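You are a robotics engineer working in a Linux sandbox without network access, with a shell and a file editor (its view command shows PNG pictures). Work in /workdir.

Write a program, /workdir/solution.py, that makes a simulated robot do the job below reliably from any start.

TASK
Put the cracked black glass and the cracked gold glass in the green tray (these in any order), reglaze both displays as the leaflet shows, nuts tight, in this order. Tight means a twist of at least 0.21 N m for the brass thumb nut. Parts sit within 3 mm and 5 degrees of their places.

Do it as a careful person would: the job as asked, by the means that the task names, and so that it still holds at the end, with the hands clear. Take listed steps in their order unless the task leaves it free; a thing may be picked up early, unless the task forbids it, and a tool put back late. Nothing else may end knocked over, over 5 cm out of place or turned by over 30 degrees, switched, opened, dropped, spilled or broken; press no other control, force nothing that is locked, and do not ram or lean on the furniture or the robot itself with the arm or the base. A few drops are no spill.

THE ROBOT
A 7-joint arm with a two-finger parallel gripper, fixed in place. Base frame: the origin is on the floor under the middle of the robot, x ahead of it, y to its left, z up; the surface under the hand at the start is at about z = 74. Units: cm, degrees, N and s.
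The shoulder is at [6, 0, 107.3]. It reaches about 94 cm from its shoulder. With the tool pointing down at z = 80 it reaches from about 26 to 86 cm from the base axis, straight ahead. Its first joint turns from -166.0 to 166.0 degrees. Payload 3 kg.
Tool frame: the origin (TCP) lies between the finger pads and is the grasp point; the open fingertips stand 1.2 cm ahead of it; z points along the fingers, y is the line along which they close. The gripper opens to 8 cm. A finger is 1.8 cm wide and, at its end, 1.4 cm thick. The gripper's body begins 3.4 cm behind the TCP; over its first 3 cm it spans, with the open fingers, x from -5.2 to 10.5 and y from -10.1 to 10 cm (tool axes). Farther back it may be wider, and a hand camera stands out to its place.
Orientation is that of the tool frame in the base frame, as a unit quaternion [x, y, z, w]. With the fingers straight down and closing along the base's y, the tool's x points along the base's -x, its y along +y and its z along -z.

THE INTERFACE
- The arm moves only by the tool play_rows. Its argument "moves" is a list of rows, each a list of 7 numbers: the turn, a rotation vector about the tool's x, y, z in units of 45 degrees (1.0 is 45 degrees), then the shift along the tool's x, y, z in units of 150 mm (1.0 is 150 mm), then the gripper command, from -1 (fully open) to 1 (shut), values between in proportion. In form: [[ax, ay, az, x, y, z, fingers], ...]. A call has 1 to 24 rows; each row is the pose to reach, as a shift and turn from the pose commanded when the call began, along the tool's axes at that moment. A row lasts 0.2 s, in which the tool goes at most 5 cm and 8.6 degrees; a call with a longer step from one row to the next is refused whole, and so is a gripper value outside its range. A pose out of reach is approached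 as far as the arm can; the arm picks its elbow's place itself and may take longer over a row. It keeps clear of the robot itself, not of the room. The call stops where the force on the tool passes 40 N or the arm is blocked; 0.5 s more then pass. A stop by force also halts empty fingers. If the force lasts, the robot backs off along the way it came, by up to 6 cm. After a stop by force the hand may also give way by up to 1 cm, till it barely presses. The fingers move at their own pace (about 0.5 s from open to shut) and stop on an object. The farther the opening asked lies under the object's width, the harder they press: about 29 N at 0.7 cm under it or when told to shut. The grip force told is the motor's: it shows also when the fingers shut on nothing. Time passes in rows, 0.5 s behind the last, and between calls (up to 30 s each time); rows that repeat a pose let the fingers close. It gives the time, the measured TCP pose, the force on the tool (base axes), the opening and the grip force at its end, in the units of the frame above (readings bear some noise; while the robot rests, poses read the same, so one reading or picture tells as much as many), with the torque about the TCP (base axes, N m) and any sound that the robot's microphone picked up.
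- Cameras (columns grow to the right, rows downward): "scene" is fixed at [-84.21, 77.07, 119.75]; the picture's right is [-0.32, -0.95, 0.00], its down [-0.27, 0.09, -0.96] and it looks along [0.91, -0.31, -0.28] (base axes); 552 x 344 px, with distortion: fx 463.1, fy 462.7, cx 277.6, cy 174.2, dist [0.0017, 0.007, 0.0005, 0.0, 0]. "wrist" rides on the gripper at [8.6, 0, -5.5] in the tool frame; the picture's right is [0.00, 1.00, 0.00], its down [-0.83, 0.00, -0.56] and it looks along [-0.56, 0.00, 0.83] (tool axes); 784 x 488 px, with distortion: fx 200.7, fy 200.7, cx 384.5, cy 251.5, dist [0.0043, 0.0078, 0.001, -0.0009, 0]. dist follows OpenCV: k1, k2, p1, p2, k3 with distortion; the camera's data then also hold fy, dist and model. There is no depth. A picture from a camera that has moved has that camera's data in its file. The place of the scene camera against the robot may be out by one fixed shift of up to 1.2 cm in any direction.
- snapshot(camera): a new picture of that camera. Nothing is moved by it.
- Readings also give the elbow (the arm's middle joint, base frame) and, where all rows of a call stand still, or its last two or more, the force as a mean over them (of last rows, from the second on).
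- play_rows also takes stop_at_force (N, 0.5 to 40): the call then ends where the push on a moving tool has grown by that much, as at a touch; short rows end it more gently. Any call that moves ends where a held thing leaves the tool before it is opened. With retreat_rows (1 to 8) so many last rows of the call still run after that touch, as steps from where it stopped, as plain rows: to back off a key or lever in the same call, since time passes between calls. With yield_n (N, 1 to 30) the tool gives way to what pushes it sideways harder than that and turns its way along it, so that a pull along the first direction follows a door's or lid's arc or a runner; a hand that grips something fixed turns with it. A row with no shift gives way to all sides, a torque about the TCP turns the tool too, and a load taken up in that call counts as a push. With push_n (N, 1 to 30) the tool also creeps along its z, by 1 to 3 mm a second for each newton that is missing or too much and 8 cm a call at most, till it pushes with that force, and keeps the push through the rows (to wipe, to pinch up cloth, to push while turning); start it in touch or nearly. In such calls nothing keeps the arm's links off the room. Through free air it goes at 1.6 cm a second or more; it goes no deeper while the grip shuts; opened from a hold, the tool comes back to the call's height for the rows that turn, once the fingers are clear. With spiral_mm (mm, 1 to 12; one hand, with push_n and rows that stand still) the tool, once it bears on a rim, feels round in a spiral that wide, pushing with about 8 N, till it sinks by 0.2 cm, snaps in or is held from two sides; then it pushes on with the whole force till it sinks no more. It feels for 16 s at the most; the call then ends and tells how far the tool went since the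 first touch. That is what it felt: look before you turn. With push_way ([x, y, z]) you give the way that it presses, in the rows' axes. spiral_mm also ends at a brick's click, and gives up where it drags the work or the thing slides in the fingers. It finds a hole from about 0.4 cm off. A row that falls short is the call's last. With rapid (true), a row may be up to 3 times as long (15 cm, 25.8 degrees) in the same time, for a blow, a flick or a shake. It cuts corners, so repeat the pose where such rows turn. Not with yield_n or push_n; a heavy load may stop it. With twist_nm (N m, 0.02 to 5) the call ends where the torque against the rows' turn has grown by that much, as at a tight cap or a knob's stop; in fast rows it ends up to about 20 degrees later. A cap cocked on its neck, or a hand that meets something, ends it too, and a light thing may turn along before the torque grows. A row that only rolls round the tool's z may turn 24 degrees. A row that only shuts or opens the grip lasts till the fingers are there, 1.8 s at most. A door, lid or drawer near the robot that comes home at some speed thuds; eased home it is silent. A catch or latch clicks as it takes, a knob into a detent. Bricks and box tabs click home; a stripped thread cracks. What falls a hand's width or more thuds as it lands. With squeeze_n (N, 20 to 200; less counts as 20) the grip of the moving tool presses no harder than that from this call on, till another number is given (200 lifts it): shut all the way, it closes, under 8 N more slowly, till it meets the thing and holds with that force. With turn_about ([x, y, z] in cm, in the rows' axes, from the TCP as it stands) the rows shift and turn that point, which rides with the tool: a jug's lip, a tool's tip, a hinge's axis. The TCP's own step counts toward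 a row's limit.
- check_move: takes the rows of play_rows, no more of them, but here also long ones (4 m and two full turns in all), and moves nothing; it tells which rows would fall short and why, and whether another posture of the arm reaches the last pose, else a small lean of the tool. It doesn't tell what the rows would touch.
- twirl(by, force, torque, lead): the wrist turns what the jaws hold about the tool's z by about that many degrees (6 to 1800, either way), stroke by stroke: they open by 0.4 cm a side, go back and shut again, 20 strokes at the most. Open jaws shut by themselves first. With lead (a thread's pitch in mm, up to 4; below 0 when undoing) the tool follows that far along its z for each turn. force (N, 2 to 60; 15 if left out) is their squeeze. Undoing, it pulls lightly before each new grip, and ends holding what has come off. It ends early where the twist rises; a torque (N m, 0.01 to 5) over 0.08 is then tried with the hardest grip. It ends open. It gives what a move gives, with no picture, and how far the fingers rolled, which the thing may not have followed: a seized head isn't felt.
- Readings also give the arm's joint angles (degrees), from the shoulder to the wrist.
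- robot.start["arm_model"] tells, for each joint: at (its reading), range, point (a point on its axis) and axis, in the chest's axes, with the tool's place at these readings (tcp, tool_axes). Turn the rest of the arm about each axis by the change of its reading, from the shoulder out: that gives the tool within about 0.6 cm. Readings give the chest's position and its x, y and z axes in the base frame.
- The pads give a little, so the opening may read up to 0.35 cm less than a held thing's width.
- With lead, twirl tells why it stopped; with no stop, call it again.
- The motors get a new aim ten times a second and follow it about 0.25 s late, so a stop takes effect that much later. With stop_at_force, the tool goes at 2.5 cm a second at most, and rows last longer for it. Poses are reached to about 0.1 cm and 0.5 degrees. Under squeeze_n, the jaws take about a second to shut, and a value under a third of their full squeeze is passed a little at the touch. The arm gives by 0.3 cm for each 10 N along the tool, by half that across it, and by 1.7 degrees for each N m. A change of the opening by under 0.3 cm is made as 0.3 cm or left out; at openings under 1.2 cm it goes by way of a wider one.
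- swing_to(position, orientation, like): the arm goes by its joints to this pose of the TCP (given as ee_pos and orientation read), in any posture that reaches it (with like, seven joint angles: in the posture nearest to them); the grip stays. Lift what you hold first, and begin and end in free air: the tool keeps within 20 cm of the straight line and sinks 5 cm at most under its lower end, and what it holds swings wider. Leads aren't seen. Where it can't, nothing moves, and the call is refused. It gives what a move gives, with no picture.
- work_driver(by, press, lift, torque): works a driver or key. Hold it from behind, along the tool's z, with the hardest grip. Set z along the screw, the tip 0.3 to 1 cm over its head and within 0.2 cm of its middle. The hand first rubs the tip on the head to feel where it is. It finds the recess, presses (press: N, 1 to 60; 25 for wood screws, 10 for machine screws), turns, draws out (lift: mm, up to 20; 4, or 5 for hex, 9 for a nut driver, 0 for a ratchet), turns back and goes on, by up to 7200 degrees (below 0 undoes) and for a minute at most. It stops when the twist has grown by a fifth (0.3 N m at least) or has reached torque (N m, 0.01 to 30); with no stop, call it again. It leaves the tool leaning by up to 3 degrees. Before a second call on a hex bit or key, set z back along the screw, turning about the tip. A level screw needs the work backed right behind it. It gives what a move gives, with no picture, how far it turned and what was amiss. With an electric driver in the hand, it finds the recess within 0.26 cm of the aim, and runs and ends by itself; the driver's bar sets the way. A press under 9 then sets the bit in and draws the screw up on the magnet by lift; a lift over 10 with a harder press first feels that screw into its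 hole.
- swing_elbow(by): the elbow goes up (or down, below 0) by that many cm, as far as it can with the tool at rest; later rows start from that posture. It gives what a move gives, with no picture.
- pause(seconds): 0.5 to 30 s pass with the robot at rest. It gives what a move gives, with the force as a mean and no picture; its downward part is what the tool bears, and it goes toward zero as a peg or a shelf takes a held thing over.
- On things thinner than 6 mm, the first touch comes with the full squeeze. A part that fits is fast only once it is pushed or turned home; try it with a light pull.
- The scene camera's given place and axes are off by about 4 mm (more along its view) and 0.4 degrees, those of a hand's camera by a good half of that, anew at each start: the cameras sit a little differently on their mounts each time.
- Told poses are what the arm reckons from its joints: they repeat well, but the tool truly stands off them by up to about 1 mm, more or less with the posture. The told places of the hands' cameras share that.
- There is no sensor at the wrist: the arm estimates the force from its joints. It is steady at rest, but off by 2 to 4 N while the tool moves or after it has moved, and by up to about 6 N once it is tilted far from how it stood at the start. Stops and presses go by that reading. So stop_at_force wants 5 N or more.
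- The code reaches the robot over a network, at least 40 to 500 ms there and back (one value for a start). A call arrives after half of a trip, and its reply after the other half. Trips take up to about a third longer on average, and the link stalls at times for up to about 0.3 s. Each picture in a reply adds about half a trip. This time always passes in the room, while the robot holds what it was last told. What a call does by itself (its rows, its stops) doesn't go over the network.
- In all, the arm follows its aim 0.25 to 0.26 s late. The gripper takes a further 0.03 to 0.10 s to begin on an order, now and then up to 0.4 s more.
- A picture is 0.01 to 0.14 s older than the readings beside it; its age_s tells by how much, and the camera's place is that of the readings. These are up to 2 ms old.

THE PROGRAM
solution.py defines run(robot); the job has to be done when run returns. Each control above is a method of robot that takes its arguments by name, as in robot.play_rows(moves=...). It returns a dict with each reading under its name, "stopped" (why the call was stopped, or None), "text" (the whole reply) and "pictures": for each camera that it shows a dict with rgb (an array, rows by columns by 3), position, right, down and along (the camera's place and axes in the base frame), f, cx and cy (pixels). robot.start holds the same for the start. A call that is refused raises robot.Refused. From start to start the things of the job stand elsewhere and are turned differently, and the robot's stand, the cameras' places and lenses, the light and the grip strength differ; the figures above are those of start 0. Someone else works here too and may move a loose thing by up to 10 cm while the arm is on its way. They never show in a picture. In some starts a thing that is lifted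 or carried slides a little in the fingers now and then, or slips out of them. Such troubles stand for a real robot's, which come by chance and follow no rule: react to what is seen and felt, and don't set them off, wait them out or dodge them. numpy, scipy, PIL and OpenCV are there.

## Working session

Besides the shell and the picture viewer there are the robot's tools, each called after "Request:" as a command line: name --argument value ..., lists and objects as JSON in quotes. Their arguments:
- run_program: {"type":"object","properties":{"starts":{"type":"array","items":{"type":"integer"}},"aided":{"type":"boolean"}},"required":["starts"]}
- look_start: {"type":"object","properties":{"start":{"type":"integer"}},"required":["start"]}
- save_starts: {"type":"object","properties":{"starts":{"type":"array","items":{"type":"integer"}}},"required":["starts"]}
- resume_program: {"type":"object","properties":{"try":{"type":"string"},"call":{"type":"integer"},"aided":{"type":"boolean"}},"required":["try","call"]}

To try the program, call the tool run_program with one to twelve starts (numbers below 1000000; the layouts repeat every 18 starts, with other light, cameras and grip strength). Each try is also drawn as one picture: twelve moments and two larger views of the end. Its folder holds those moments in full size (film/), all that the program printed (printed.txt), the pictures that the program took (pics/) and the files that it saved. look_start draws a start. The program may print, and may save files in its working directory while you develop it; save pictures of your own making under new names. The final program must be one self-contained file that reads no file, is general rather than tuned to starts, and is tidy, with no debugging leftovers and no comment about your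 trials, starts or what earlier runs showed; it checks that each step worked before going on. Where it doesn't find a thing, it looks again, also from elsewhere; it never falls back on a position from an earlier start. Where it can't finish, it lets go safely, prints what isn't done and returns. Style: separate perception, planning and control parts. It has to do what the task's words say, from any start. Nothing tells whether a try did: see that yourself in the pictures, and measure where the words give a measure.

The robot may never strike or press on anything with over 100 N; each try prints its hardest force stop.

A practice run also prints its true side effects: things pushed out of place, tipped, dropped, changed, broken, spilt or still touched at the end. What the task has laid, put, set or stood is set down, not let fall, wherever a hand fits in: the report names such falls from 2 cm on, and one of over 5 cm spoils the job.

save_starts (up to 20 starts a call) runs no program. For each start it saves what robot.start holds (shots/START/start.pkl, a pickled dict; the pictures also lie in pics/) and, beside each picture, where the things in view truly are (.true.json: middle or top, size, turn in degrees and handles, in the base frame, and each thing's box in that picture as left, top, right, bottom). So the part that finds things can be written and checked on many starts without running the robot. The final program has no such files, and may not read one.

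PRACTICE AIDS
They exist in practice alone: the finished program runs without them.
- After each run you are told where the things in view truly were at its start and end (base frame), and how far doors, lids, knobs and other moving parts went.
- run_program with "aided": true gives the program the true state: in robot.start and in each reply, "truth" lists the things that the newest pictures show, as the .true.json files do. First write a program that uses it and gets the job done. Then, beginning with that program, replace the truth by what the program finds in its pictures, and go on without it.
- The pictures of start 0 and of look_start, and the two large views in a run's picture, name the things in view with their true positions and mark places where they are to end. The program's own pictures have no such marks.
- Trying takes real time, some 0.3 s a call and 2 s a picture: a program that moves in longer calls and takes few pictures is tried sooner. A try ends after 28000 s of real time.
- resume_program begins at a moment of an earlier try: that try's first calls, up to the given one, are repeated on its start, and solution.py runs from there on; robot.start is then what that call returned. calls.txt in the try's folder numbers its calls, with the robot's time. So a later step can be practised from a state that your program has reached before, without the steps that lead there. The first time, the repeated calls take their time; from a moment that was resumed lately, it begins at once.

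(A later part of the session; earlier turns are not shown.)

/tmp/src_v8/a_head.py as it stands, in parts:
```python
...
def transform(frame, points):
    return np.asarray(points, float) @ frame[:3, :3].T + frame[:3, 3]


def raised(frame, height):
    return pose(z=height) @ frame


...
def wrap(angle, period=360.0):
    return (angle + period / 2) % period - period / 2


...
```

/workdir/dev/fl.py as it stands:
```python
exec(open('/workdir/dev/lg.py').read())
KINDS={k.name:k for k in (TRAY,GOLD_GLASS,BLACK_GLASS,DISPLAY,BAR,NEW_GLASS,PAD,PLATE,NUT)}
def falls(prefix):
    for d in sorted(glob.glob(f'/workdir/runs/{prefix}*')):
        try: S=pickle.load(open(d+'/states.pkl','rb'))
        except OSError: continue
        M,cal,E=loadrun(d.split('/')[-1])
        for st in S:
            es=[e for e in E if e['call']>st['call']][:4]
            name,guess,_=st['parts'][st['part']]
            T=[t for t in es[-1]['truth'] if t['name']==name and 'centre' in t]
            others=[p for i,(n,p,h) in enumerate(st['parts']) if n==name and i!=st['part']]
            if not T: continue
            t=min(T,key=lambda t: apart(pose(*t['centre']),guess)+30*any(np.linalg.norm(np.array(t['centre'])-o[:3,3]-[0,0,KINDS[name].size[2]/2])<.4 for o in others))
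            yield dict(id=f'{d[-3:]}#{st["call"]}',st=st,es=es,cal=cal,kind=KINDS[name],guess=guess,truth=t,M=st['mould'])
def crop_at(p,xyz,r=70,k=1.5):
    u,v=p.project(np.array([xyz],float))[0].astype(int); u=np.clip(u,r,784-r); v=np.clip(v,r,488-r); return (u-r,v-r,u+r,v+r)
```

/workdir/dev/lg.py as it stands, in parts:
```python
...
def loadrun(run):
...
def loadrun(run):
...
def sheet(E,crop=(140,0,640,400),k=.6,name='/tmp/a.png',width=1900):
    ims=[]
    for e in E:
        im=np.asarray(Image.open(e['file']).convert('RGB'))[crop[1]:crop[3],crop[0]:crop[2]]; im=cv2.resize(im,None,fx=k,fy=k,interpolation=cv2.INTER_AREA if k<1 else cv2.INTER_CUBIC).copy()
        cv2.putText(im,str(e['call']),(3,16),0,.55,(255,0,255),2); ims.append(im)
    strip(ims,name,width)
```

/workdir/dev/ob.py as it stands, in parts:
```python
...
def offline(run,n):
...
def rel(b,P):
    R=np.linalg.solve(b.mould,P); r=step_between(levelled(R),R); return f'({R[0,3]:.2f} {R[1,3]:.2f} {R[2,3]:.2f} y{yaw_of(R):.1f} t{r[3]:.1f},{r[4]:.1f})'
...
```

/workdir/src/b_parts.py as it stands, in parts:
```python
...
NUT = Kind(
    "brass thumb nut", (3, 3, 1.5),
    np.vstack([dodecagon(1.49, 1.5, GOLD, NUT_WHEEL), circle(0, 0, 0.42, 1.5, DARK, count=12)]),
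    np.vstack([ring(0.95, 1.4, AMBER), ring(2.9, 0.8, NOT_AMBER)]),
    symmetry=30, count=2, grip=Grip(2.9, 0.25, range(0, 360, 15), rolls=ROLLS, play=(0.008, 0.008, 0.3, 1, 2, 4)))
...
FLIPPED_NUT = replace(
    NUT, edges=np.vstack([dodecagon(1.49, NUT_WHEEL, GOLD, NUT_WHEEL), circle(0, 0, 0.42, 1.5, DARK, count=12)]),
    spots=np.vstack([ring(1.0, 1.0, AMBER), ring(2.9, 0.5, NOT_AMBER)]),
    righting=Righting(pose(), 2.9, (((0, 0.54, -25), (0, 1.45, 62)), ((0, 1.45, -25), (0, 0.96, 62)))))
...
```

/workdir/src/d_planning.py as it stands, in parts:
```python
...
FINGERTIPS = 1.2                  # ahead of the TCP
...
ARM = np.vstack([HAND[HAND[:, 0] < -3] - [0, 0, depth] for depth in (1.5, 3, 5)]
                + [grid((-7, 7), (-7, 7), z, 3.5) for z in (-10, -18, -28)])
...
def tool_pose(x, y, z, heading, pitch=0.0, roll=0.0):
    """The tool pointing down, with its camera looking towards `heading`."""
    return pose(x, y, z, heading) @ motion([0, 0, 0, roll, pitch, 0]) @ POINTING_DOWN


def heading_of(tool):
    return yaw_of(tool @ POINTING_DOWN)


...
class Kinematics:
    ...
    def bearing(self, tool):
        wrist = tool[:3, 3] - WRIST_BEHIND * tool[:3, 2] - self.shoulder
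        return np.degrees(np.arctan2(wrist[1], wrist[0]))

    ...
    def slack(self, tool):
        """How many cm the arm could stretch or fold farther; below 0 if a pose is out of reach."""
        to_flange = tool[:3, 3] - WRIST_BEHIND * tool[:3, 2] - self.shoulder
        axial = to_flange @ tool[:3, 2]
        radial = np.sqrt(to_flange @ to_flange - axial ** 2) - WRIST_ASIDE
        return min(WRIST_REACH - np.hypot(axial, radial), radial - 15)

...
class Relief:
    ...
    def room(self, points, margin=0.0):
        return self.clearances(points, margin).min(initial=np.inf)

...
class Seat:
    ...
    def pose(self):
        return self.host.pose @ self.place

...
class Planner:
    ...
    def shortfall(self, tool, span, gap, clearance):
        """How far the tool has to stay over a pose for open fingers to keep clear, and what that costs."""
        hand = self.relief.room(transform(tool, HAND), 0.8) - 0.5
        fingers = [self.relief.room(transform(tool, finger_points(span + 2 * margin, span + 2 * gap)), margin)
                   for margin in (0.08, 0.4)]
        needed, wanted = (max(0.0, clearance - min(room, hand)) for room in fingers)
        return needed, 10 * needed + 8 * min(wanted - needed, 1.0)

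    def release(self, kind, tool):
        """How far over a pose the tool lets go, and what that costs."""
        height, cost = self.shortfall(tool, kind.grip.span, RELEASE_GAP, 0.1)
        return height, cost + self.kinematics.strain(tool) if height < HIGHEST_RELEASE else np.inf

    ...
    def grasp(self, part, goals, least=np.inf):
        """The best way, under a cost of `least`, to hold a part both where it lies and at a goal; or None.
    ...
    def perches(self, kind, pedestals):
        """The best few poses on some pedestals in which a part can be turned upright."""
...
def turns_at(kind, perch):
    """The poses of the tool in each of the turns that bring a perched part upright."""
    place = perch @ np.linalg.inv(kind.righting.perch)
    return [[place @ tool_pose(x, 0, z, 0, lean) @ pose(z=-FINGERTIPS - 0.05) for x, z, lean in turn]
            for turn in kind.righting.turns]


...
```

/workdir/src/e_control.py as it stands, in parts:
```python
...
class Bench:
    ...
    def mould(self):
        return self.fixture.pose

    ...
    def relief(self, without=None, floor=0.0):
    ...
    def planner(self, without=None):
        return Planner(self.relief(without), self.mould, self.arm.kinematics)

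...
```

```bash
cd /workdir; awk '/^bare display/{n++} n>=2' runs/097_start1823/trace.txt | cut -c1-170 | head -70; grep -n "STOP" runs/097_*/trace.txt | grep -v "lower\|rub" | cut -c1-200
```

```text
bare display at (-28.00 -11.99 0.50 y-6.1 t0.0,0.0) t=336.3 #189 q3=-0.2
  #192 refresh      (-28.24 -12.04 0.49 y-7.3 t0.0,-0.0) m0.16 moved 0.24/1.2 err[-15.54  -8.06]
  grasp NONE
  put_back holding=False
  locate bonding mould
  #196 locate       (-0.04 -0.01 -0.01 y0.0 t-0.1,0.1) m0.96 moved 0.04/0.1 err[-0.07  0.07]
   same
  LOOK_FOR bare display #196
   found (-22.94 4.58 -0.31 y85.1 t-10.8,-1.5) m0.63 DISPLAY TRUTH (-22.91 4.64 -0.22 y84.9) tilt 11
  review
   MOVED 
   taken as DISPLAY (-22.94 4.58 -0.26 y85.1 t-10.8,-1.5)
  #276 refresh      (-22.95 4.57 -0.39 y84.9 t-10.8,-2.4) m0.87 moved 0.13/0.8 err[-0.07 -0.02]
  grasp h90 [ 0.    1.96 -0.57] lean 0 open 6.8
  #282 refresh      (-22.92 4.56 -0.38 y85.0 t-10.6,-2.8) m0.55 moved 0.15/0.5 err[0.44 0.35]
  put_back holding=False
  locate bonding mould
  #289 locate       (-0.01 -0.03 -0.02 y-0.0 t-0.1,0.0) m0.96 moved 0.03/0.1 err[-0.06  0.04]
   same
  LOOK_FOR bare display #289
   found (-22.69 5.16 -0.29 y80.8 t-10.9,-2.6) m0.66 DISPLAY TRUTH (-22.63 5.20 -0.22 y80.9) tilt 11
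  review
   MOVED 
   taken as DISPLAY (-22.69 5.16 -0.20 y80.8 t-10.9,-2.6)
  #303 refresh      (-22.67 5.16 -0.34 y80.7 t-10.6,-2.8) m0.86 moved 0.14/0.4 err[-0.06  0.  ]
  grasp h90 [ 0.01  1.96 -0.55] lean 0 open 6.8
  #306 refresh      (-22.69 5.16 -0.35 y80.8 t-10.6,-2.8) m0.86 moved 0.13/0.1 err[-0.07  0.01]
  put_back holding=False
  locate bonding mould
  #313 locate       (-0.01 0.01 -0.03 y-0.0 t-0.1,0.1) m0.81 moved 0.04/0.1 err[-0.03  0.06]
   same
  LOOK_FOR bare display #313
   found (-23.01 5.00 -0.33 y81.7 t-10.9,-2.4) m0.78 DISPLAY TRUTH (-22.91 5.06 -0.22 y81.9) tilt 11
  review
   MOVED 
   taken as DISPLAY (-23.01 5.00 -0.22 y81.7 t-10.9,-2.4)
  #327 refresh      (-23.02 5.03 -0.32 y81.9 t-11.0,-2.5) m0.85 moved 0.10/0.3 err[-0.   -0.05]
  grasp h90 [ 0.01  1.94 -0.46] lean 6 open 6.8
  #332 STOP play<lower<_lower: in row 11: the force on the tool changed by as much as was ask F=[-1.5, 0.6, 1.9] w=6.83
  #333 refresh      (-23.01 5.02 -0.29 y81.7 t-11.8,-0.5) m0.85 moved 0.08/2.2 err[ 0.   -0.06]
  put_back holding=False
  locate bonding mould
  #338 locate       (-0.03 -0.00 0.00 y-0.1 t-0.1,0.1) m0.96 moved 0.03/0.1 err[-0.06  0.07]
   same
  LOOK_FOR bare display #338
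   found (-23.03 5.01 -0.26 y81.9 t-11.4,-2.4) m0.71 DISPLAY TRUTH (-23.05 5.06 -0.22 y81.9) tilt 11
  review
   MOVED 
   taken as DISPLAY (-23.03 5.01 -0.18 y81.9 t-11.4,-2.4)
  drag plan False cpu 193
  SHOVE #348 (-15.75 3.94 2.01 y81.9 t-0.0,-0.0) by [-1.98  0.28]
  #350 refresh      (-23.08 5.22 -0.45 y82.6 t-10.3,-1.3) m0.85 moved 0.35/1.7 err[0.1  0.13]
  put_back holding=False
  locate bonding mould
  #358 locate       (-0.04 -0.02 -0.03 y0.1 t-0.1,0.1) m0.95 moved 0.06/0.1 err[-0.08  0.07]
   same
  LOOK_FOR bare display #358
   found (-24.52 5.09 -0.42 y81.6 t-10.5,0.7) m0.76 DISPLAY TRUTH (-24.54 5.14 -0.32 y81.9) tilt 10
  review
   MOVED 
   taken as DISPLAY (-24.52 5.09 -0.39 y81.6 t-10.5,0.7)
  #372 refresh      (-24.53 5.08 -0.46 y81.9 t-10.2,-0.1) m0.94 moved 0.07/1.0 err[-0.03 -0.05]
  grasp h90 [-0.    1.98 -0.66] lean 0 open 6.8
  #375 STOP play<lower<_lower: in row 9: the force on the tool changed by as much as was aske F=[-1.4, 0.6, -0.7] w=6.77
  #376 refresh      (-24.51 5.07 -0.44 y81.9 t-10.3,0.1) m0.93 moved 0.02/0.3 err[-0.02  0.03]
  put_back holding=False
  locate bonding mould
  #381 locate       (-0.03 -0.01 -0.05 y-0.0 t-0.0,0.1) m0.92 moved 0.06/0.1 err[-0.06  0.06]
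   same
  LOOK_FOR bare display #381
runs/097_start1817/trace.txt:87:  #281 STOP play<turn_over<make_ready: in row 7: the held thing left the tool; the commanded pose is  F=[1.7, 0.2, 0.7] w=4.34
runs/097_start1817/trace.txt:182:  #487 STOP play<turn_over<make_ready: in row 8: the held thing left the tool; the commanded pose is  F=[4.0, 0.4, 1.0] w=4.96
runs/097_start1817/trace.txt:212:  #558 STOP play<turn_over<make_ready: in row 8: the held thing left the tool; the commanded pose is  F=[3.1, -1.0, 1.8] w=4.75
runs/097_start1822/trace.txt:104:  #288 STOP play<turn_over<make_ready: in row 7: the held thing left the tool; the commanded pose is  F=[0.5, 0.7, -0.6] w=4.62
runs/097_start1828/trace.txt:89:  #209 STOP play<travel<go_to: in row 4: the held thing left the tool; the commanded pose is  F=[0.7, -0.3, -1.3] w=1.64
runs/097_start1833/trace.txt:188:  #516 STOP play<set_opening<pick: in row 3: the held thing left the tool; the commanded pose is  F=[-0.6, -0.1, 1.2] w=5.0
runs/097_start1833/trace.txt:227:  #590 STOP play<set_opening<pick: in row 1: the force on the tool passed its limit at 40 N (the  F=[-0.6, -0.5, 0.5] w=6.21
runs/097_start1833/trace.txt:286:  #709 STOP play<travel<go_to: in row 8: the held thing left the tool; the commanded pose is  F=[-1.3, -0.8, 0.5] w=4.98
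runs/097_start1833/trace.txt:425:  #1003 STOP play<travel<go_to: in row 4: the held thing left the tool; the commanded pose is  F=[0.4, -0.7, 1.0] w=2.07
```

```bash
cd /workdir; awk '/^cracked black/{n++} n>=1' runs/097_start1823/trace.txt | cut -c1-170 | head -36; python3 - <<'E'
exec(open('dev/lg.py').read())
M,cal,E=loadrun('097_start1823')
sheet([e for e in E if 84<=e['call']<=146 or e['call'] in(276,282,306,333,376)],k=.62)
E
```

```text
cracked black glass at (-27.86 -10.33 0.70 y-5.9 t0.0,0.0) t=151.9 #85 q3=10.0
  #87 refresh      (-28.05 -10.41 0.65 y-6.1 t-0.0,-0.0) m0.62 moved 0.21/0.2 err[-0.05 -0.04]
  grasp h90 [ 0.   0.  -0.8] lean 0 open 7.2
  #93 refresh      (-28.05 -10.37 0.67 y-6.2 t-0.1,0.0) m0.53 moved 0.05/0.1 err[-0.03 -0.01]
  LET FALL #97 at (-27.53 -6.34 2.90 y21.2 t-0.5,-0.4)
  put_back holding=False
  locate green tray
  #101 locate       (-26.22 6.21 -2.06 y95.9 t0.0,0.1) m0.87 moved 0.08/0.1 err[-0.13 -0.06]
   same
  locate bonding mould
  #105 locate       (0.01 -0.01 -0.03 y0.0 t-0.0,-0.0) m0.95 moved 0.03/0.1 err[-0.03  0.03]
   same
  LOOK_FOR cracked black glass #105
   found (-27.66 -8.24 0.68 y-174.0 t0.8,-0.5) m0.70 BLACK_GLASS TRUTH (-27.61 -8.36 0.78 y5.9) tilt 0
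  review
   MOVED display (-19.17 -12.98 0.50 y-6.2 t0.0,0.0) by 0.3/-0
   taken as BLACK_GLASS (-27.66 -8.24 0.70 y-174.0 t0.0,-0.0)
  #117 refresh      (-27.64 -8.41 0.67 y-173.8 t-0.0,0.0) m0.78 moved 0.18/0.2 err[-0.05 -0.01]
  grasp h-90 [-0.   0.  -0.8] lean 0 open 7.2
  #123 refresh      (-27.64 -8.38 0.65 y-173.7 t0.0,-0.0) m0.71 moved 0.06/0.1 err[-0.03  0.01]
  #128 measure_hold (-26.04 4.76 2.65 y-83.7 t0.6,-0.1) m0.68 moved 0.05/0.7 err[-0.03 -0.01] hold[0.04 0.01 0.39]
  #131 measure_hold (-26.08 4.76 0.85 y-84.3 t0.2,0.2) m0.74 moved 0.03/0.7 err[-0.05  0.02] hold[0.05 0.01 0.42]
  #136 measure_hold (-26.01 4.74 0.00 y-82.8 t5.2,-0.3) m0.61 moved 0.22/4.8 err[-0.12 -0.04] hold[0.08 0.08 0.21]
  #139 check        (-26.04 4.73 -1.43 y-86.3 t3.3,0.1) m0.45 moved 0.04/4.0 err[ 0.25 -0.63]
bare display at (-19.17 -12.98 0.50 y-6.2 t0.0,0.0) t=250.3 #139 q3=16.0
  #141 refresh      (-19.22 -12.95 0.47 y-6.1 t-0.0,0.0) m0.77 moved 0.06/0.1 err[-0.09  0.03]
  grasp h90 [ 0.    2.   -0.75] lean 0 open 6.8
  #147 refresh      (-19.21 -12.94 0.48 y-6.1 t-0.1,-0.0) m0.78 moved 0.02/0.1 err[-0.08  0.03]
  LET FALL #151 at (-18.44 -12.53 4.83 y-6.1 t-0.1,-0.0)
  put_back holding=False
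  locate bonding mould
  #155 locate       (-0.03 -0.01 0.01 y0.1 t-0.1,0.0) m0.94 moved 0.03/0.1 err[-0.06  0.06]
   same
  LOOK_FOR bare display #155
   found (-19.16 -13.00 0.44 y-6.1 t-0.4,2.3) m0.92 DISPLAY TRUTH (-19.13 -12.91 0.58 y-6.1) tilt 0
  review
```

View /tmp/a.png

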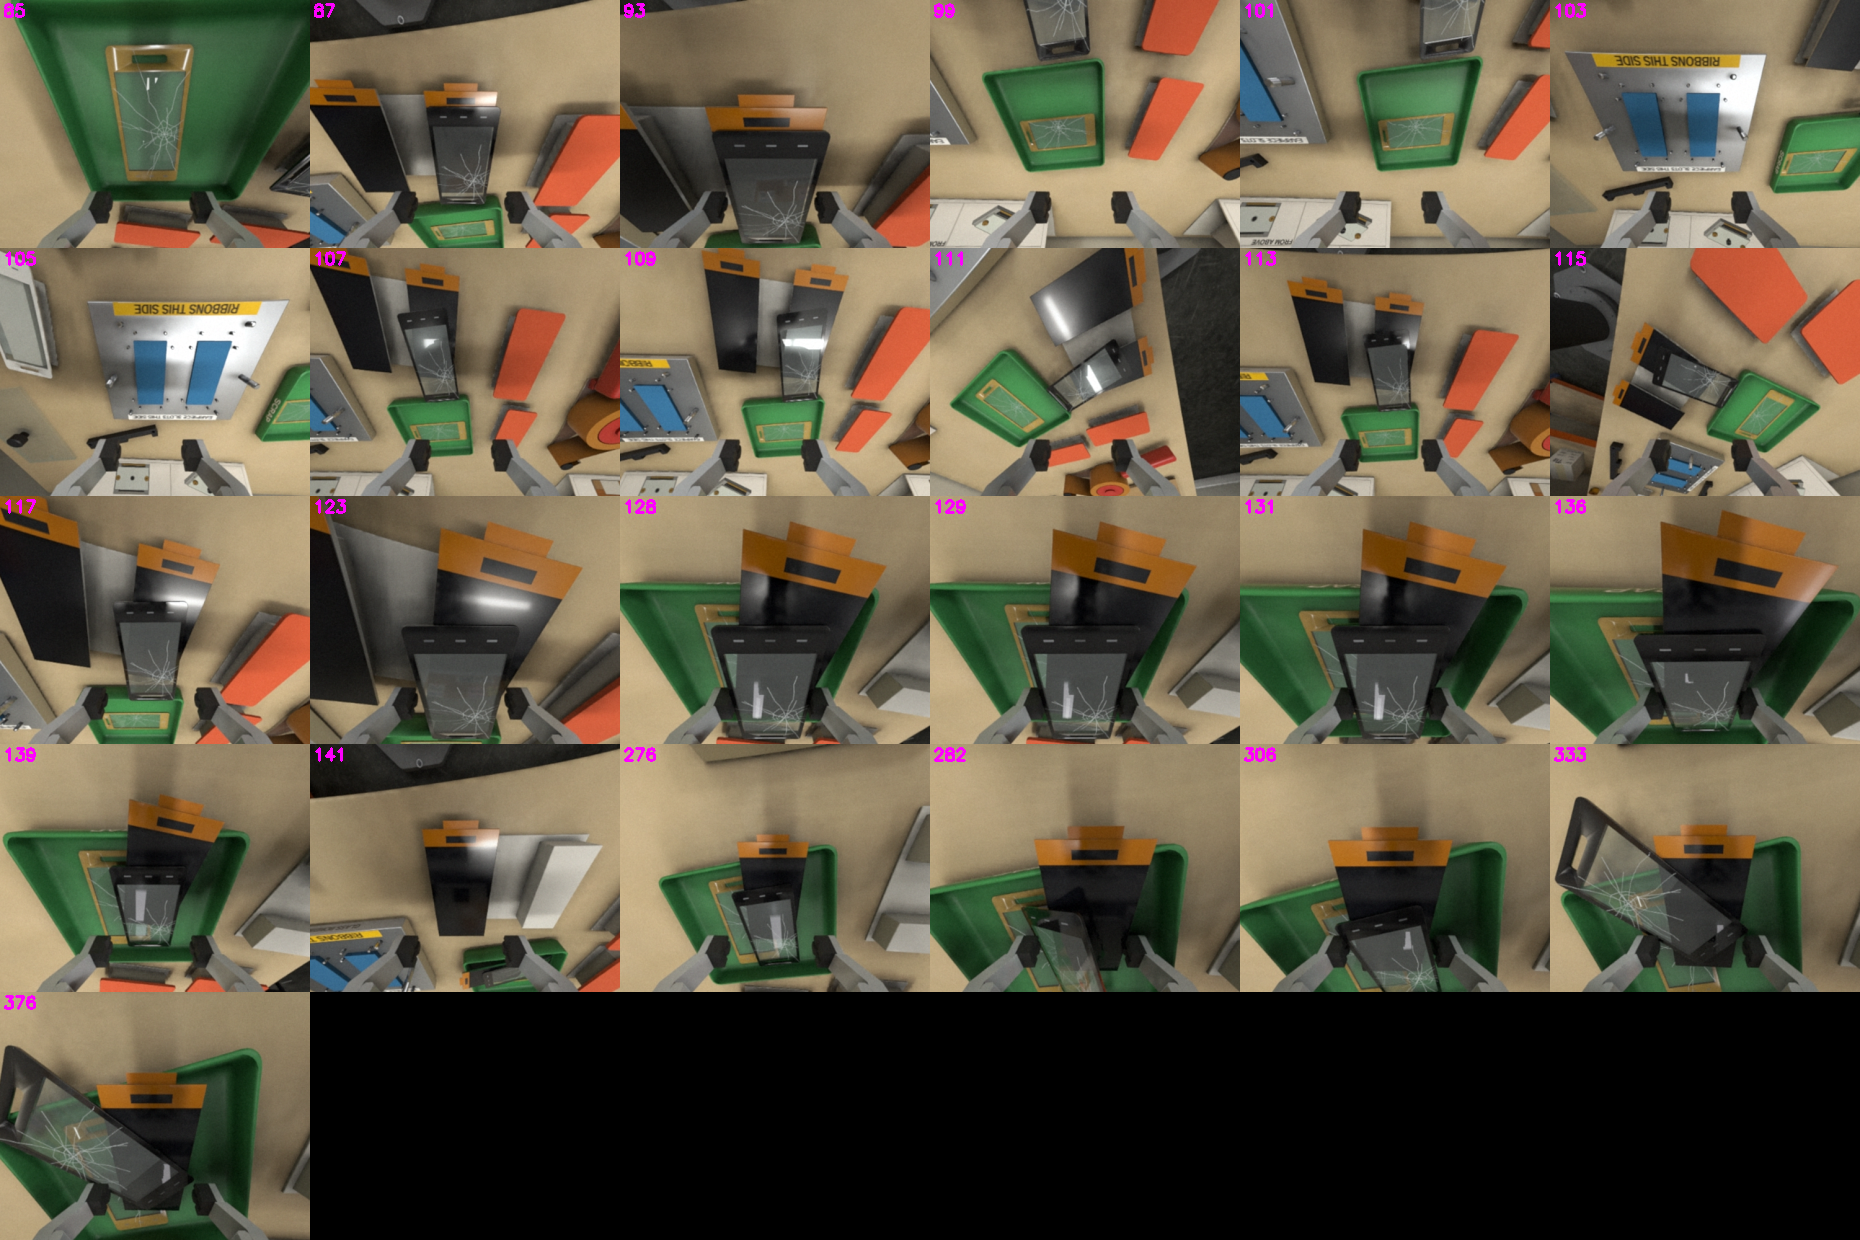

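```bash
cd /workdir; awk '/^new white/{n++} n>=2' runs/097_start1817/trace.txt | grep -v "locate\|same\|put_back\|review$\|LOOK_FOR" | cut -c1-190; python3 - <<'E'
exec(open('dev/lg.py').read())
M,cal,E=loadrun('097_start1817')
sheet([e for e in E if e['call']>633 and ('approach' in e['label'] or 'pick' in e['label'] or 'shove' in e['label'])],k=.62)
E
```

```text
new white glass at (27.60 -10.03 0.50 y-0.1 t0.0,0.0) t=1492.3 #621 q3=-22.1
  #623 refresh      (27.72 -10.07 0.43 y-0.5 t0.0,-0.0) m0.99 moved 0.15/0.5 err[ 0.02 -0.02]
  grasp h90 [ 0.    2.   -0.75] lean 0 open 7.2
  #629 refresh      (27.72 -10.06 0.40 y-0.6 t0.1,-0.0) m0.96 moved 0.10/0.1 err[ 0.03 -0.02]
  LET FALL #633 at (20.63 -7.04 4.98 y-0.6 t0.1,-0.0)
   found (22.81 -9.28 -0.67 y-0.4 t0.2,25.7) m0.83 NEW_GLASS TRUTH (22.95 -9.28 -0.50 y178.9 ) tilt 157
   MOVED 
   taken as FLIPPED_GLASS (22.81 -9.28 -0.52 y-0.4 t0.2,25.7)
  drag plan False cpu 328
  SHOVE #647 (22.75 -16.78 0.15 y89.6 t-0.0,-0.0) by [ 0.08 10.5 ]
  #650 refresh_x    (22.86 -9.20 -0.70 y-1.1 t-0.2,23.2) m0.51 moved 0.20/2.6 err[-0.    0.12]
   found (21.37 0.86 -0.99 y12.4 t-2.0,17.9) m0.79 FLIPPED_GLASS TRUTH (21.40 0.90 -0.80 y-168.1 ) tilt 163
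   MOVED rest (27.53 -5.40 0.50 y12.6 t0.0,0.0) by 4.7/13 rest (18.54 -7.41 0.50 y12.6 t0.0,0.0) by 2.6/13
   taken as FLIPPED_GLASS (21.37 0.86 -0.65 y12.4 t-2.0,17.9)
  #672 refresh_x    (21.31 0.87 -1.02 y12.3 t-2.3,18.0) m0.76 moved 0.72/0.3 err[-0.08  0.04]
  grasp h90 [-0.29 -2.03  0.14] lean 24 open 6.7
  #678 refresh_x    (21.28 0.87 -1.09 y12.1 t-1.6,17.9) m0.74 moved 0.74/0.8 err[-0.11  0.07]
   found (21.39 0.93 -0.97 y13.3 t-2.0,18.2) m0.81 FLIPPED_GLASS TRUTH (21.40 0.90 -0.80 y-167.1 ) tilt 163
   MOVED 
   taken as FLIPPED_GLASS (21.39 0.93 -0.63 y13.3 t-2.0,18.2)
  #698 refresh_x    (21.38 0.92 -1.03 y13.2 t-2.3,17.6) m0.79 moved 0.74/0.7 err[-0.01  0.03]
  grasp h92 [-0.19 -2.02 -0.16] lean 25 open 6.7
  #704 refresh_x    (21.36 0.92 -1.05 y13.1 t-2.1,17.9) m0.73 moved 0.70/0.4 err[-0.02  0.04]
   found (21.39 0.87 -1.02 y13.6 t-1.7,18.1) m0.80 FLIPPED_GLASS TRUTH (21.40 0.90 -0.80 y-167.1 ) tilt 163
   MOVED 
   taken as FLIPPED_GLASS (21.39 0.87 -0.67 y13.6 t-1.7,18.1)
  #724 refresh_x    (21.39 0.84 -1.05 y13.5 t-2.1,17.5) m0.76 moved 0.72/0.6 err[-0.05 -0.04]
  grasp h92 [-0.18 -2.02 -0.19] lean 31 open 6.7
  #729 refresh_x    (21.39 0.83 -1.05 y13.4 t-2.0,17.7) m0.74 moved 0.68/0.2 err[-0.06 -0.04]
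   found (21.34 0.74 -1.01 y15.6 t-1.8,18.1) m0.82 FLIPPED_GLASS TRUTH (21.40 0.76 -0.80 y-165.1 ) tilt 163
   MOVED rest (18.99 -7.76 0.50 y15.9 t0.0,0.0) by 0.4/2
   taken as FLIPPED_GLASS (21.34 0.74 -0.66 y15.6 t-1.8,18.1)
  drag plan True cpu 384
  SHOVE #746 (21.40 0.77 0.73 y29.9 t-0.0,-0.0) by [ 2.64 -9.65]
  #749 STOP play<lower<_lower: in row 19: the force on the tool changed by as much as was ask F=[2.8, -0.4, 2.2] w=2.16
   found (23.72 -8.01 -1.02 y21.0 t-1.7,18.7) m0.80 FLIPPED_GLASS TRUTH (23.80 -8.01 -0.80 y-159.1 ) tilt 163
   MOVED 
   taken as FLIPPED_GLASS (23.72 -8.01 -0.69 y21.0 t-1.7,18.7)
  #768 refresh_x    (23.64 -7.92 -1.08 y20.9 t-1.9,17.1) m0.75 moved 0.40/1.6 err[-0.05  0.17]
  grasp h90 [-0.22 -5.52 -0.11] lean 0 open 7.2
  #769 STOP play<lower<_lower: in row 6: the force on the tool changed by as much as was aske F=[3.0, -0.7, 0.7] w=7.24
  #770 refresh_x    (23.69 -7.90 -1.04 y20.6 t-1.8,16.7) m0.67 moved 0.30/0.6 err[-0.1   0.16]
   found (23.78 -7.90 -0.95 y21.2 t-1.2,18.0) m0.80 FLIPPED_GLASS TRUTH (23.87 -7.94 -0.80 y-159.1 ) tilt 163
   MOVED 
   taken as FLIPPED_GLASS (23.78 -7.90 -0.78 y21.2 t-1.2,18.0)
   found (23.79 -7.92 -0.98 y21.2 t-1.3,17.9) m0.80 FLIPPED_GLASS TRUTH (23.87 -7.94 -0.80 y-159.1 ) tilt 163
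   MOVED 
   taken as FLIPPED_GLASS (23.79 -7.92 -0.77 y21.2 t-1.3,17.9)
  #802 refresh_x    (23.72 -7.83 -1.07 y21.0 t-1.3,17.1) m0.74 moved 0.32/0.7 err[-0.02  0.18]
  grasp h90 [-0.01 -5.5  -0.71] lean 8 open 7.2
  #803 STOP play<lower<_lower: in row 7: the force on the tool changed by as much as was aske F=[1.2, -1.0, 5.4] w=7.21
  #804 refresh_x    (23.74 -7.75 -1.08 y20.5 t-1.8,17.0) m0.58 moved 0.28/0.6 err[-0.05  0.13]
   found (23.86 -7.82 -0.98 y21.0 t-1.6,17.8) m0.79 FLIPPED_GLASS TRUTH (23.87 -7.80 -0.80 y-159.1 ) tilt 163
   MOVED 
   taken as FLIPPED_GLASS (23.86 -7.82 -0.75 y21.0 t-1.6,17.8)
  #822 refresh_x    (23.74 -7.73 -1.10 y20.9 t-1.7,17.2) m0.78 moved 0.38/0.7 err[-0.05  0.14]
  grasp h90 [-0.23 -5.52 -0.03] lean 6 open 7.2
  #823 STOP play<lower<_lower: in row 5: the force on the tool changed by as much as was aske F=[3.6, -0.4, 1.7] w=7.22
  #824 refresh_x    (23.76 -7.72 -1.10 y21.0 t-1.8,16.9) m0.60 moved 0.34/0.3 err[-0.13  0.13]
   found (23.87 -7.65 -0.89 y21.2 t0.2,18.0) m0.79 FLIPPED_GLASS TRUTH (23.87 -7.66 -0.80 y-159.1 ) tilt 163
   MOVED 
   taken as FLIPPED_GLASS (23.87 -7.65 -0.89 y21.2 t0.2,18.0)
  drag plan False cpu 451
  SHOVE #839 (20.97 -0.19 -0.16 y-158.8 t-0.0,-0.0) by [ 2.36 -6.06]
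  #843 refresh_x    (23.84 -7.68 -0.92 y21.3 t-0.3,17.0) m0.74 moved 0.06/1.1 err[-0.04  0.  ]
   found (26.00 -13.22 -0.90 y21.4 t0.1,18.2) m0.77 FLIPPED_GLASS TRUTH (26.05 -13.25 -0.80 y-159.1 ) tilt 163
   MOVED 
   taken as FLIPPED_GLASS (26.00 -13.22 -0.90 y21.4 t0.1,18.2)
  drag plan True cpu 466
  SHOVE #862 (26.05 -13.20 0.49 y14.9 t0.0,-0.0) by [-0.46 -0.94]
  #864 refresh_x    (26.05 -13.21 -0.94 y21.4 t-0.1,17.5) m0.64 moved 0.07/0.7 err[0.03 0.03]
  #866 STOP play<lower<_lower: in row 18: the force on the tool changed by as much as was ask F=[3.3, 0.1, 0.9] w=2.2
   found (25.04 -14.23 -0.95 y21.1 t0.6,17.9) m0.76 FLIPPED_GLASS TRUTH (25.06 -14.24 -0.70 y-159.1 ) tilt 163
   MOVED 
   taken as FLIPPED_GLASS (25.04 -14.23 -0.94 y21.1 t0.6,17.9)
  drag plan False cpu 480
  SHOVE #882 (22.17 -6.77 -0.15 y21.1 t0.0,-0.0) by [ 0.72 -1.87]
  #885 refresh_x    (25.09 -14.20 -0.94 y21.2 t0.1,17.4) m0.68 moved 0.06/0.8 err[0.04 0.  ]
  FAILED too many finds
real 2363s cpu 480s pictures 315
```

View /tmp/a.png

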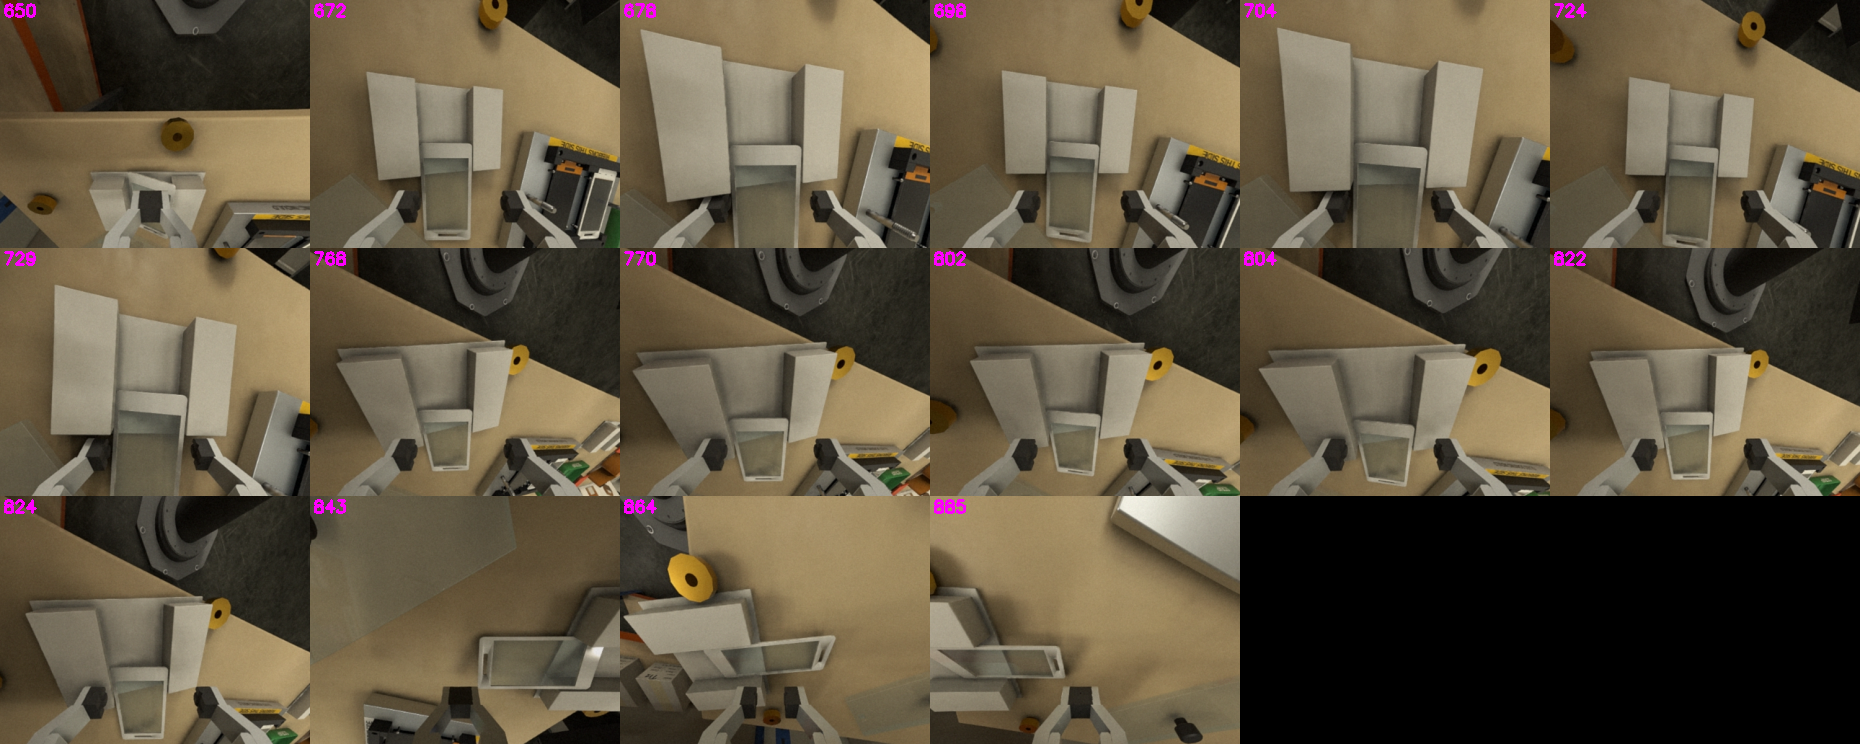

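```bash
cd /workdir; awk '/^brass/{n++} n>=1' runs/097_start1833/trace.txt | grep -v "locate\|same\|put_back\|review$\|LOOK_FOR\|MOVED $" | cut -c1-170 | head -50; grep "^mould" runs/097_start1833/trace.txt; grep "MOVED r\|MOVED .*rest" runs/097_start1833/trace.txt | cut -c1-200
```

```text
brass thumb nut at (34.28 -7.59 -2.00 y23.8 t0.0,0.0) t=2064.8 #966 q3=24.3
  #969 refresh      (34.25 -7.54 -2.01 y23.3 t0.0,0.0) m0.89 moved 0.06/0.5 err[-0.01  0.03]
  #969 refresh_x    (34.65 -7.62 -1.98 y23.6 t-0.0,-0.0) m0.50 moved 0.37/0.2 err[ 0.21 -0.3 ]
  grasp h-30 [ 0.   -0.    0.25] lean 0 open 4.3
  #973 refresh      (34.24 -7.54 -2.03 y22.5 t-0.0,-0.0) m0.88 moved 0.03/0.8 err[-0.02  0.03]
  #973 refresh_x    (34.63 -7.54 -1.98 y23.3 t-0.0,-0.0) m0.40 moved 0.37/0.0 err[ 0.25 -0.23]
  #979 measure_hold (-9.78 -0.02 5.59 y149.5 t-0.0,0.9) m0.84 moved 0.01/0.8 err[ 0.06 -0.03] hold[ 0.03 -0.    1.49]
  #982 measure_hold (-9.82 0.05 3.98 y149.5 t-0.1,-0.5) m0.81 moved 0.01/0.6 err[-0.02 -0.05] hold[ 0.02 -0.    1.49]
  #985 measure_hold (-9.86 0.05 3.19 y149.4 t-0.5,-1.3) m0.93 moved 0.04/1.6 err[ 0.05 -0.03] hold[-0.01  0.    1.46]
  #988 check        (-9.85 0.08 2.92 y150.2 t-0.5,-0.1) m0.97 moved 0.23/1.5 err[0.07 0.09]
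brass thumb nut at (37.84 -13.69 -2.00 y5.6 t0.0,0.0) t=2103.4 #992 q3=25.2
  #995 refresh      (37.76 -13.63 -2.01 y4.0 t0.0,-0.0) m0.94 moved 0.10/1.6 err[-0.04  0.04]
  #995 refresh_x    (38.11 -13.68 -1.98 y5.8 t-0.0,-0.0) m0.52 moved 0.27/0.2 err[ 0.17 -0.24]
  grasp h-15 [ 0.   -0.    0.25] lean 0 open 4.3
  #1000 refresh      (37.76 -13.62 -2.01 y2.3 t-0.0,-0.0) m0.87 moved 0.01/1.8 err[-0.04  0.05]
  #1000 refresh_x    (38.15 -13.69 -1.98 y3.9 t-0.0,-0.0) m0.40 moved 0.40/0.1 err[ 0.2  -0.28]
  #1003 STOP play<travel<go_to: in row 4: the held thing left the tool; the commanded pose is  F=[0.4, -0.7, 1.0] w=2.07
  LET FALL #1005 at (36.47 -13.03 4.99 y7.5 t-0.1,-0.0)
   found (36.08 -18.21 -2.12 y10.3 t-0.3,1.4) m1.00 FLIPPED_NUT
   taken as FLIPPED_NUT (36.08 -18.21 -2.00 y10.3 t-0.0,0.0)
  drag plan True cpu 563
  SHOVE #1019 (36.08 -18.21 0.70 y-30.0 t-0.0,-0.0) by [-2.15 11.81]
  #1021 refresh      (35.85 -18.05 -2.01 y10.9 t-0.0,-0.0) m0.30 moved 0.29/0.6
  #1021 refresh_x    (36.05 -18.18 -2.01 y11.2 t0.0,0.0) m0.97 moved 0.05/0.9
  #1023 STOP play<lower<_lower: in row 20: the force on the tool changed by as much as was ask F=[-0.1, -1.5, 2.3] w=0.75
   found (33.94 -6.81 -2.10 y12.9 t0.8,1.8) m0.98 FLIPPED_NUT TRUTH (34.00 -6.84 -1.40 y-32.0) tilt 180
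   taken as FLIPPED_NUT (33.94 -6.81 -2.00 y12.9 t0.0,0.0)
  drag plan True cpu 686
  SHOVE #1039 (33.94 -6.81 0.70 y-0.0 t-0.0,-0.0) by [ 2.01 11.83]
  #1041 refresh      (33.68 -6.85 -2.00 y13.0 t-0.0,-0.0) m0.33 moved 0.26/0.1 err[-0.23  0.22]
  #1041 refresh_x    (33.92 -6.85 -2.02 y12.9 t0.0,0.0) m0.94 moved 0.05/0.1 err[-0.06  0.05]
  #1043 STOP play<lower<_lower: in row 21: the force on the tool changed by as much as was ask F=[2.0, -1.0, 1.7] w=0.75
   found (35.97 4.54 -2.11 y10.8 t0.6,1.2) m0.99 FLIPPED_NUT TRUTH (35.98 4.47 -1.40 y-31.0) tilt 180
   taken as FLIPPED_NUT (35.97 4.54 -2.00 y10.8 t0.0,0.0)
  drag plan True cpu 792
  SHOVE #1059 (35.97 4.54 0.70 y15.0 t0.0,-0.0) by [-11.79  -2.25]
  #1061 refresh      (35.70 4.42 -2.00 y11.0 t-0.0,-0.0) m0.38 moved 0.30/0.2 err[-0.24  0.16]
  #1061 refresh_x    (35.92 4.48 -2.01 y11.4 t-0.0,0.0) m1.00 moved 0.08/0.5 err[-0.03  0.05]
  #1063 STOP play<lower<_lower: in row 19: the force on the tool changed by as much as was ask F=[-3.6, -0.6, 11.7] w=0.75
   found (24.44 2.26 -2.10 y21.3 t-0.7,0.7) m0.84 FLIPPED_NUT TRUTH (24.46 2.28 -1.40 y-31.0) tilt 180
   taken as FLIPPED_NUT (24.44 2.26 -2.00 y21.3 t-0.0,0.0)
  drag plan True cpu 1022
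  SHOVE #1079 (24.44 2.26 0.70 y-0.0 t-0.0,-0.0) by [-8.31  8.66]
  #1081 refresh      (24.16 2.26 -2.00 y20.6 t-0.0,-0.0) m0.38 moved 0.29/0.7 err[-0.23  0.2 ]
  #1081 refresh_x    (24.39 2.27 -2.01 y20.2 t0.0,0.0) m1.00 moved 0.05/1.2 err[-0.06  0.04]
  #1083 STOP play<lower<_lower: in row 21: the force on the tool changed by as much as was ask F=[0.0, -0.4, 0.7] w=0.75
   found (16.19 10.92 -2.01 y12.8 t-0.3,1.7) m0.92 FLIPPED_NUT TRUTH (16.26 10.91 -1.40 y-31.0) tilt 180
   taken as FLIPPED_NUT (16.19 10.92 -2.00 y12.8 t-0.0,0.0)
  drag plan True cpu 1202
  SHOVE #1099 (16.19 10.92 0.70 y105.0 t-0.0,-0.0) by [-9.31  5.86]
mould [49.79 44.27 76.1 ] -44.98 cal [ 0.19 -0.18 -0.1   0.18  0.13 -0.06 -0.18  0.1  -0.3  -0.  ]
   MOVED e glass (27.74 -12.00 0.50 y0.9 t0.0,0.0) by 0.5/1 rest (27.92 -11.91 0.50 y1.4 t0.0,0.0) by 0.6/1 rest (18.73 -12.12 0.50 y1.4 t0.0,0.0) by 0.6/1
   MOVED rest (27.85 -9.05 0.50 y1.3 t0.0,0.0) by 2.8/0 rest (18.66 -9.24 0.50 y1.3 t0.0,0.0) by 2.8/0
   MOVED rest (27.51 -9.44 0.50 y-0.2 t0.0,0.0) by 0.5/-2 rest (18.32 -9.39 0.50 y-0.3 t0.0,0.0) by 0.4/-2
   MOVED rest (27.96 -9.40 0.50 y0.7 t0.0,0.0) by 0.3/1 rest (18.77 -9.50 0.50 y0.6 t0.0,0.0) by 0.4/1
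   MOVED rest (28.24 -9.55 0.50 y0.0 t0.0,0.0) by 0.3/-1 rest (19.05 -9.54 0.50 y-0.0 t0.0,0.0) by 0.3/-1
   MOVED rest (-40.58 -7.06 0.50 y173.6 t0.0,-0.0) by 0.4/-1
```

```bash
cd /workdir; cat > /tmp/p1.py <<'E'
exec(open('dev/ob.py').read())
b,part,seat=offline('097_start1833',12)
print(part.kind.name, rel(b,part.pose))
part.kind=FLIPPED_NUT; part.pose=b.mould@pose(33.94,-6.81,-2,12.9)
pl=b.planner(part); t=time.time(); P=pl.perches(FLIPPED_NUT,b.pedestals); print(time.time()-t,[rel(b,p) for p in P])
print([rel(b,p) for p in b.pedestals])
print(pl.grasp(part,P))
for p in P:
    for h in range(0,360,45):
        tool=p@tool_pose(0,0,NUT.grip.tips+FINGERTIPS,h); print(h,pl.release(NUT,tool),end='; ')
    print()
E
python3 /tmp/p1.py
```

```text
brass thumb nut (37.84 -13.69 -2.00 y5.6 t0.0,0.0)
0.08082699775695801 ['(27.03 -12.27 0.50 y90.3 t0.0,0.0)']
['(27.03 -12.27 0.50 y0.3 t0.0,0.0)', '(17.84 -12.31 0.50 y0.3 t0.0,0.0)', '(-40.28 -6.82 0.50 y174.5 t0.0,-0.0)', '(-40.71 14.21 0.50 y2.8 t0.0,0.0)', '(-21.22 -11.42 0.50 y-1.8 t0.0,0.0)', '(-30.43 -11.11 0.50 y-1.9 t0.0,0.0)']
Grasp(tool=array([[-0.97,  0.26,  0.  ,  0.  ],
       [ 0.26,  0.97, -0.  , -0.  ],
       [-0.  ,  0.  , -1.  ,  1.45],
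       [ 0.  ,  0.  ,  0.  ,  1.  ]]), opening=np.float64(4.3), roll=0, cost=np.float64(6.811701857999376))
0 (0.0, np.float64(0.14044759727454875)); 45 (0.0, np.float64(0.8904475972745487)); 90 (0.0, np.float64(1.6404475972745487)); 135 (0.0, np.float64(2.3904475972745485)); 180 (0.0, inf); 225 (0.0, np.float64(2.1095524027254515)); 270 (0.0, np.float64(1.3595524027254517)); 315 (0.0, np.float64(0.6095524027254517)); 
```

```bash
cd /workdir; cat > /tmp/p2.py <<'E'
exec(open('dev/ob.py').read())
b,part,seat=offline('097_start1833',12)
kind=FLIPPED_NUT; pl=b.planner(part)
for top in b.pedestals:
    out=''
    for yaw in range(0,360,15):
        perch=top@pose(yaw=yaw)@kind.righting.perch
        tools = [raised(tool, height) for turn in turns_at(kind, perch) for tool in turn for height in (0, 1)]
        outwards = wrap(heading_of(tools[0]) - pl.kinematics.bearing(tools[0]))
        r='.'
        if not kind.righting.outwards[0] < outwards < kind.righting.outwards[1]: r='o'
        elif any(pl.kinematics.slack(t)<=0 for t in tools): r='s'
        elif not all(map(pl.kinematics.reaches, tools)): r='w'
        elif any(pl.relief.room(transform(tool, ARM), 0.3) < 0 for tool in tools): r='A'
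        elif any(pl.shortfall(tool, kind.righting.span, 0.5, 0)[0] > 0 for tool in tools): r='f'
        out+=r
    print(rel(b,top),top[:2,3],out)
E
python3 /tmp/p2.py
```

```text
(27.03 -12.27 0.50 y0.3 t0.0,0.0) [60.24 16.49] fffsss.ffAAAooooooooooff
(17.84 -12.31 0.50 y0.3 t0.0,0.0) [53.71 22.95] AAAAfAAAAAAAoooooooooowA
(-40.28 -6.82 0.50 y174.5 t0.0,-0.0) [16.48 67.93] ssffoooooooooowfssssssss
(-40.71 14.21 0.50 y2.8 t0.0,0.0) [31.04 83.1 ] ossssssssssssssooooooooo
(-21.22 -11.42 0.50 y-1.8 t0.0,0.0) [26.7  51.19] owAAAAAfsAAAAAAooooooooo
(-30.43 -11.11 0.50 y-1.9 t0.0,0.0) [20.41 57.92] ooAAffsssssAAAffoooooooo
```

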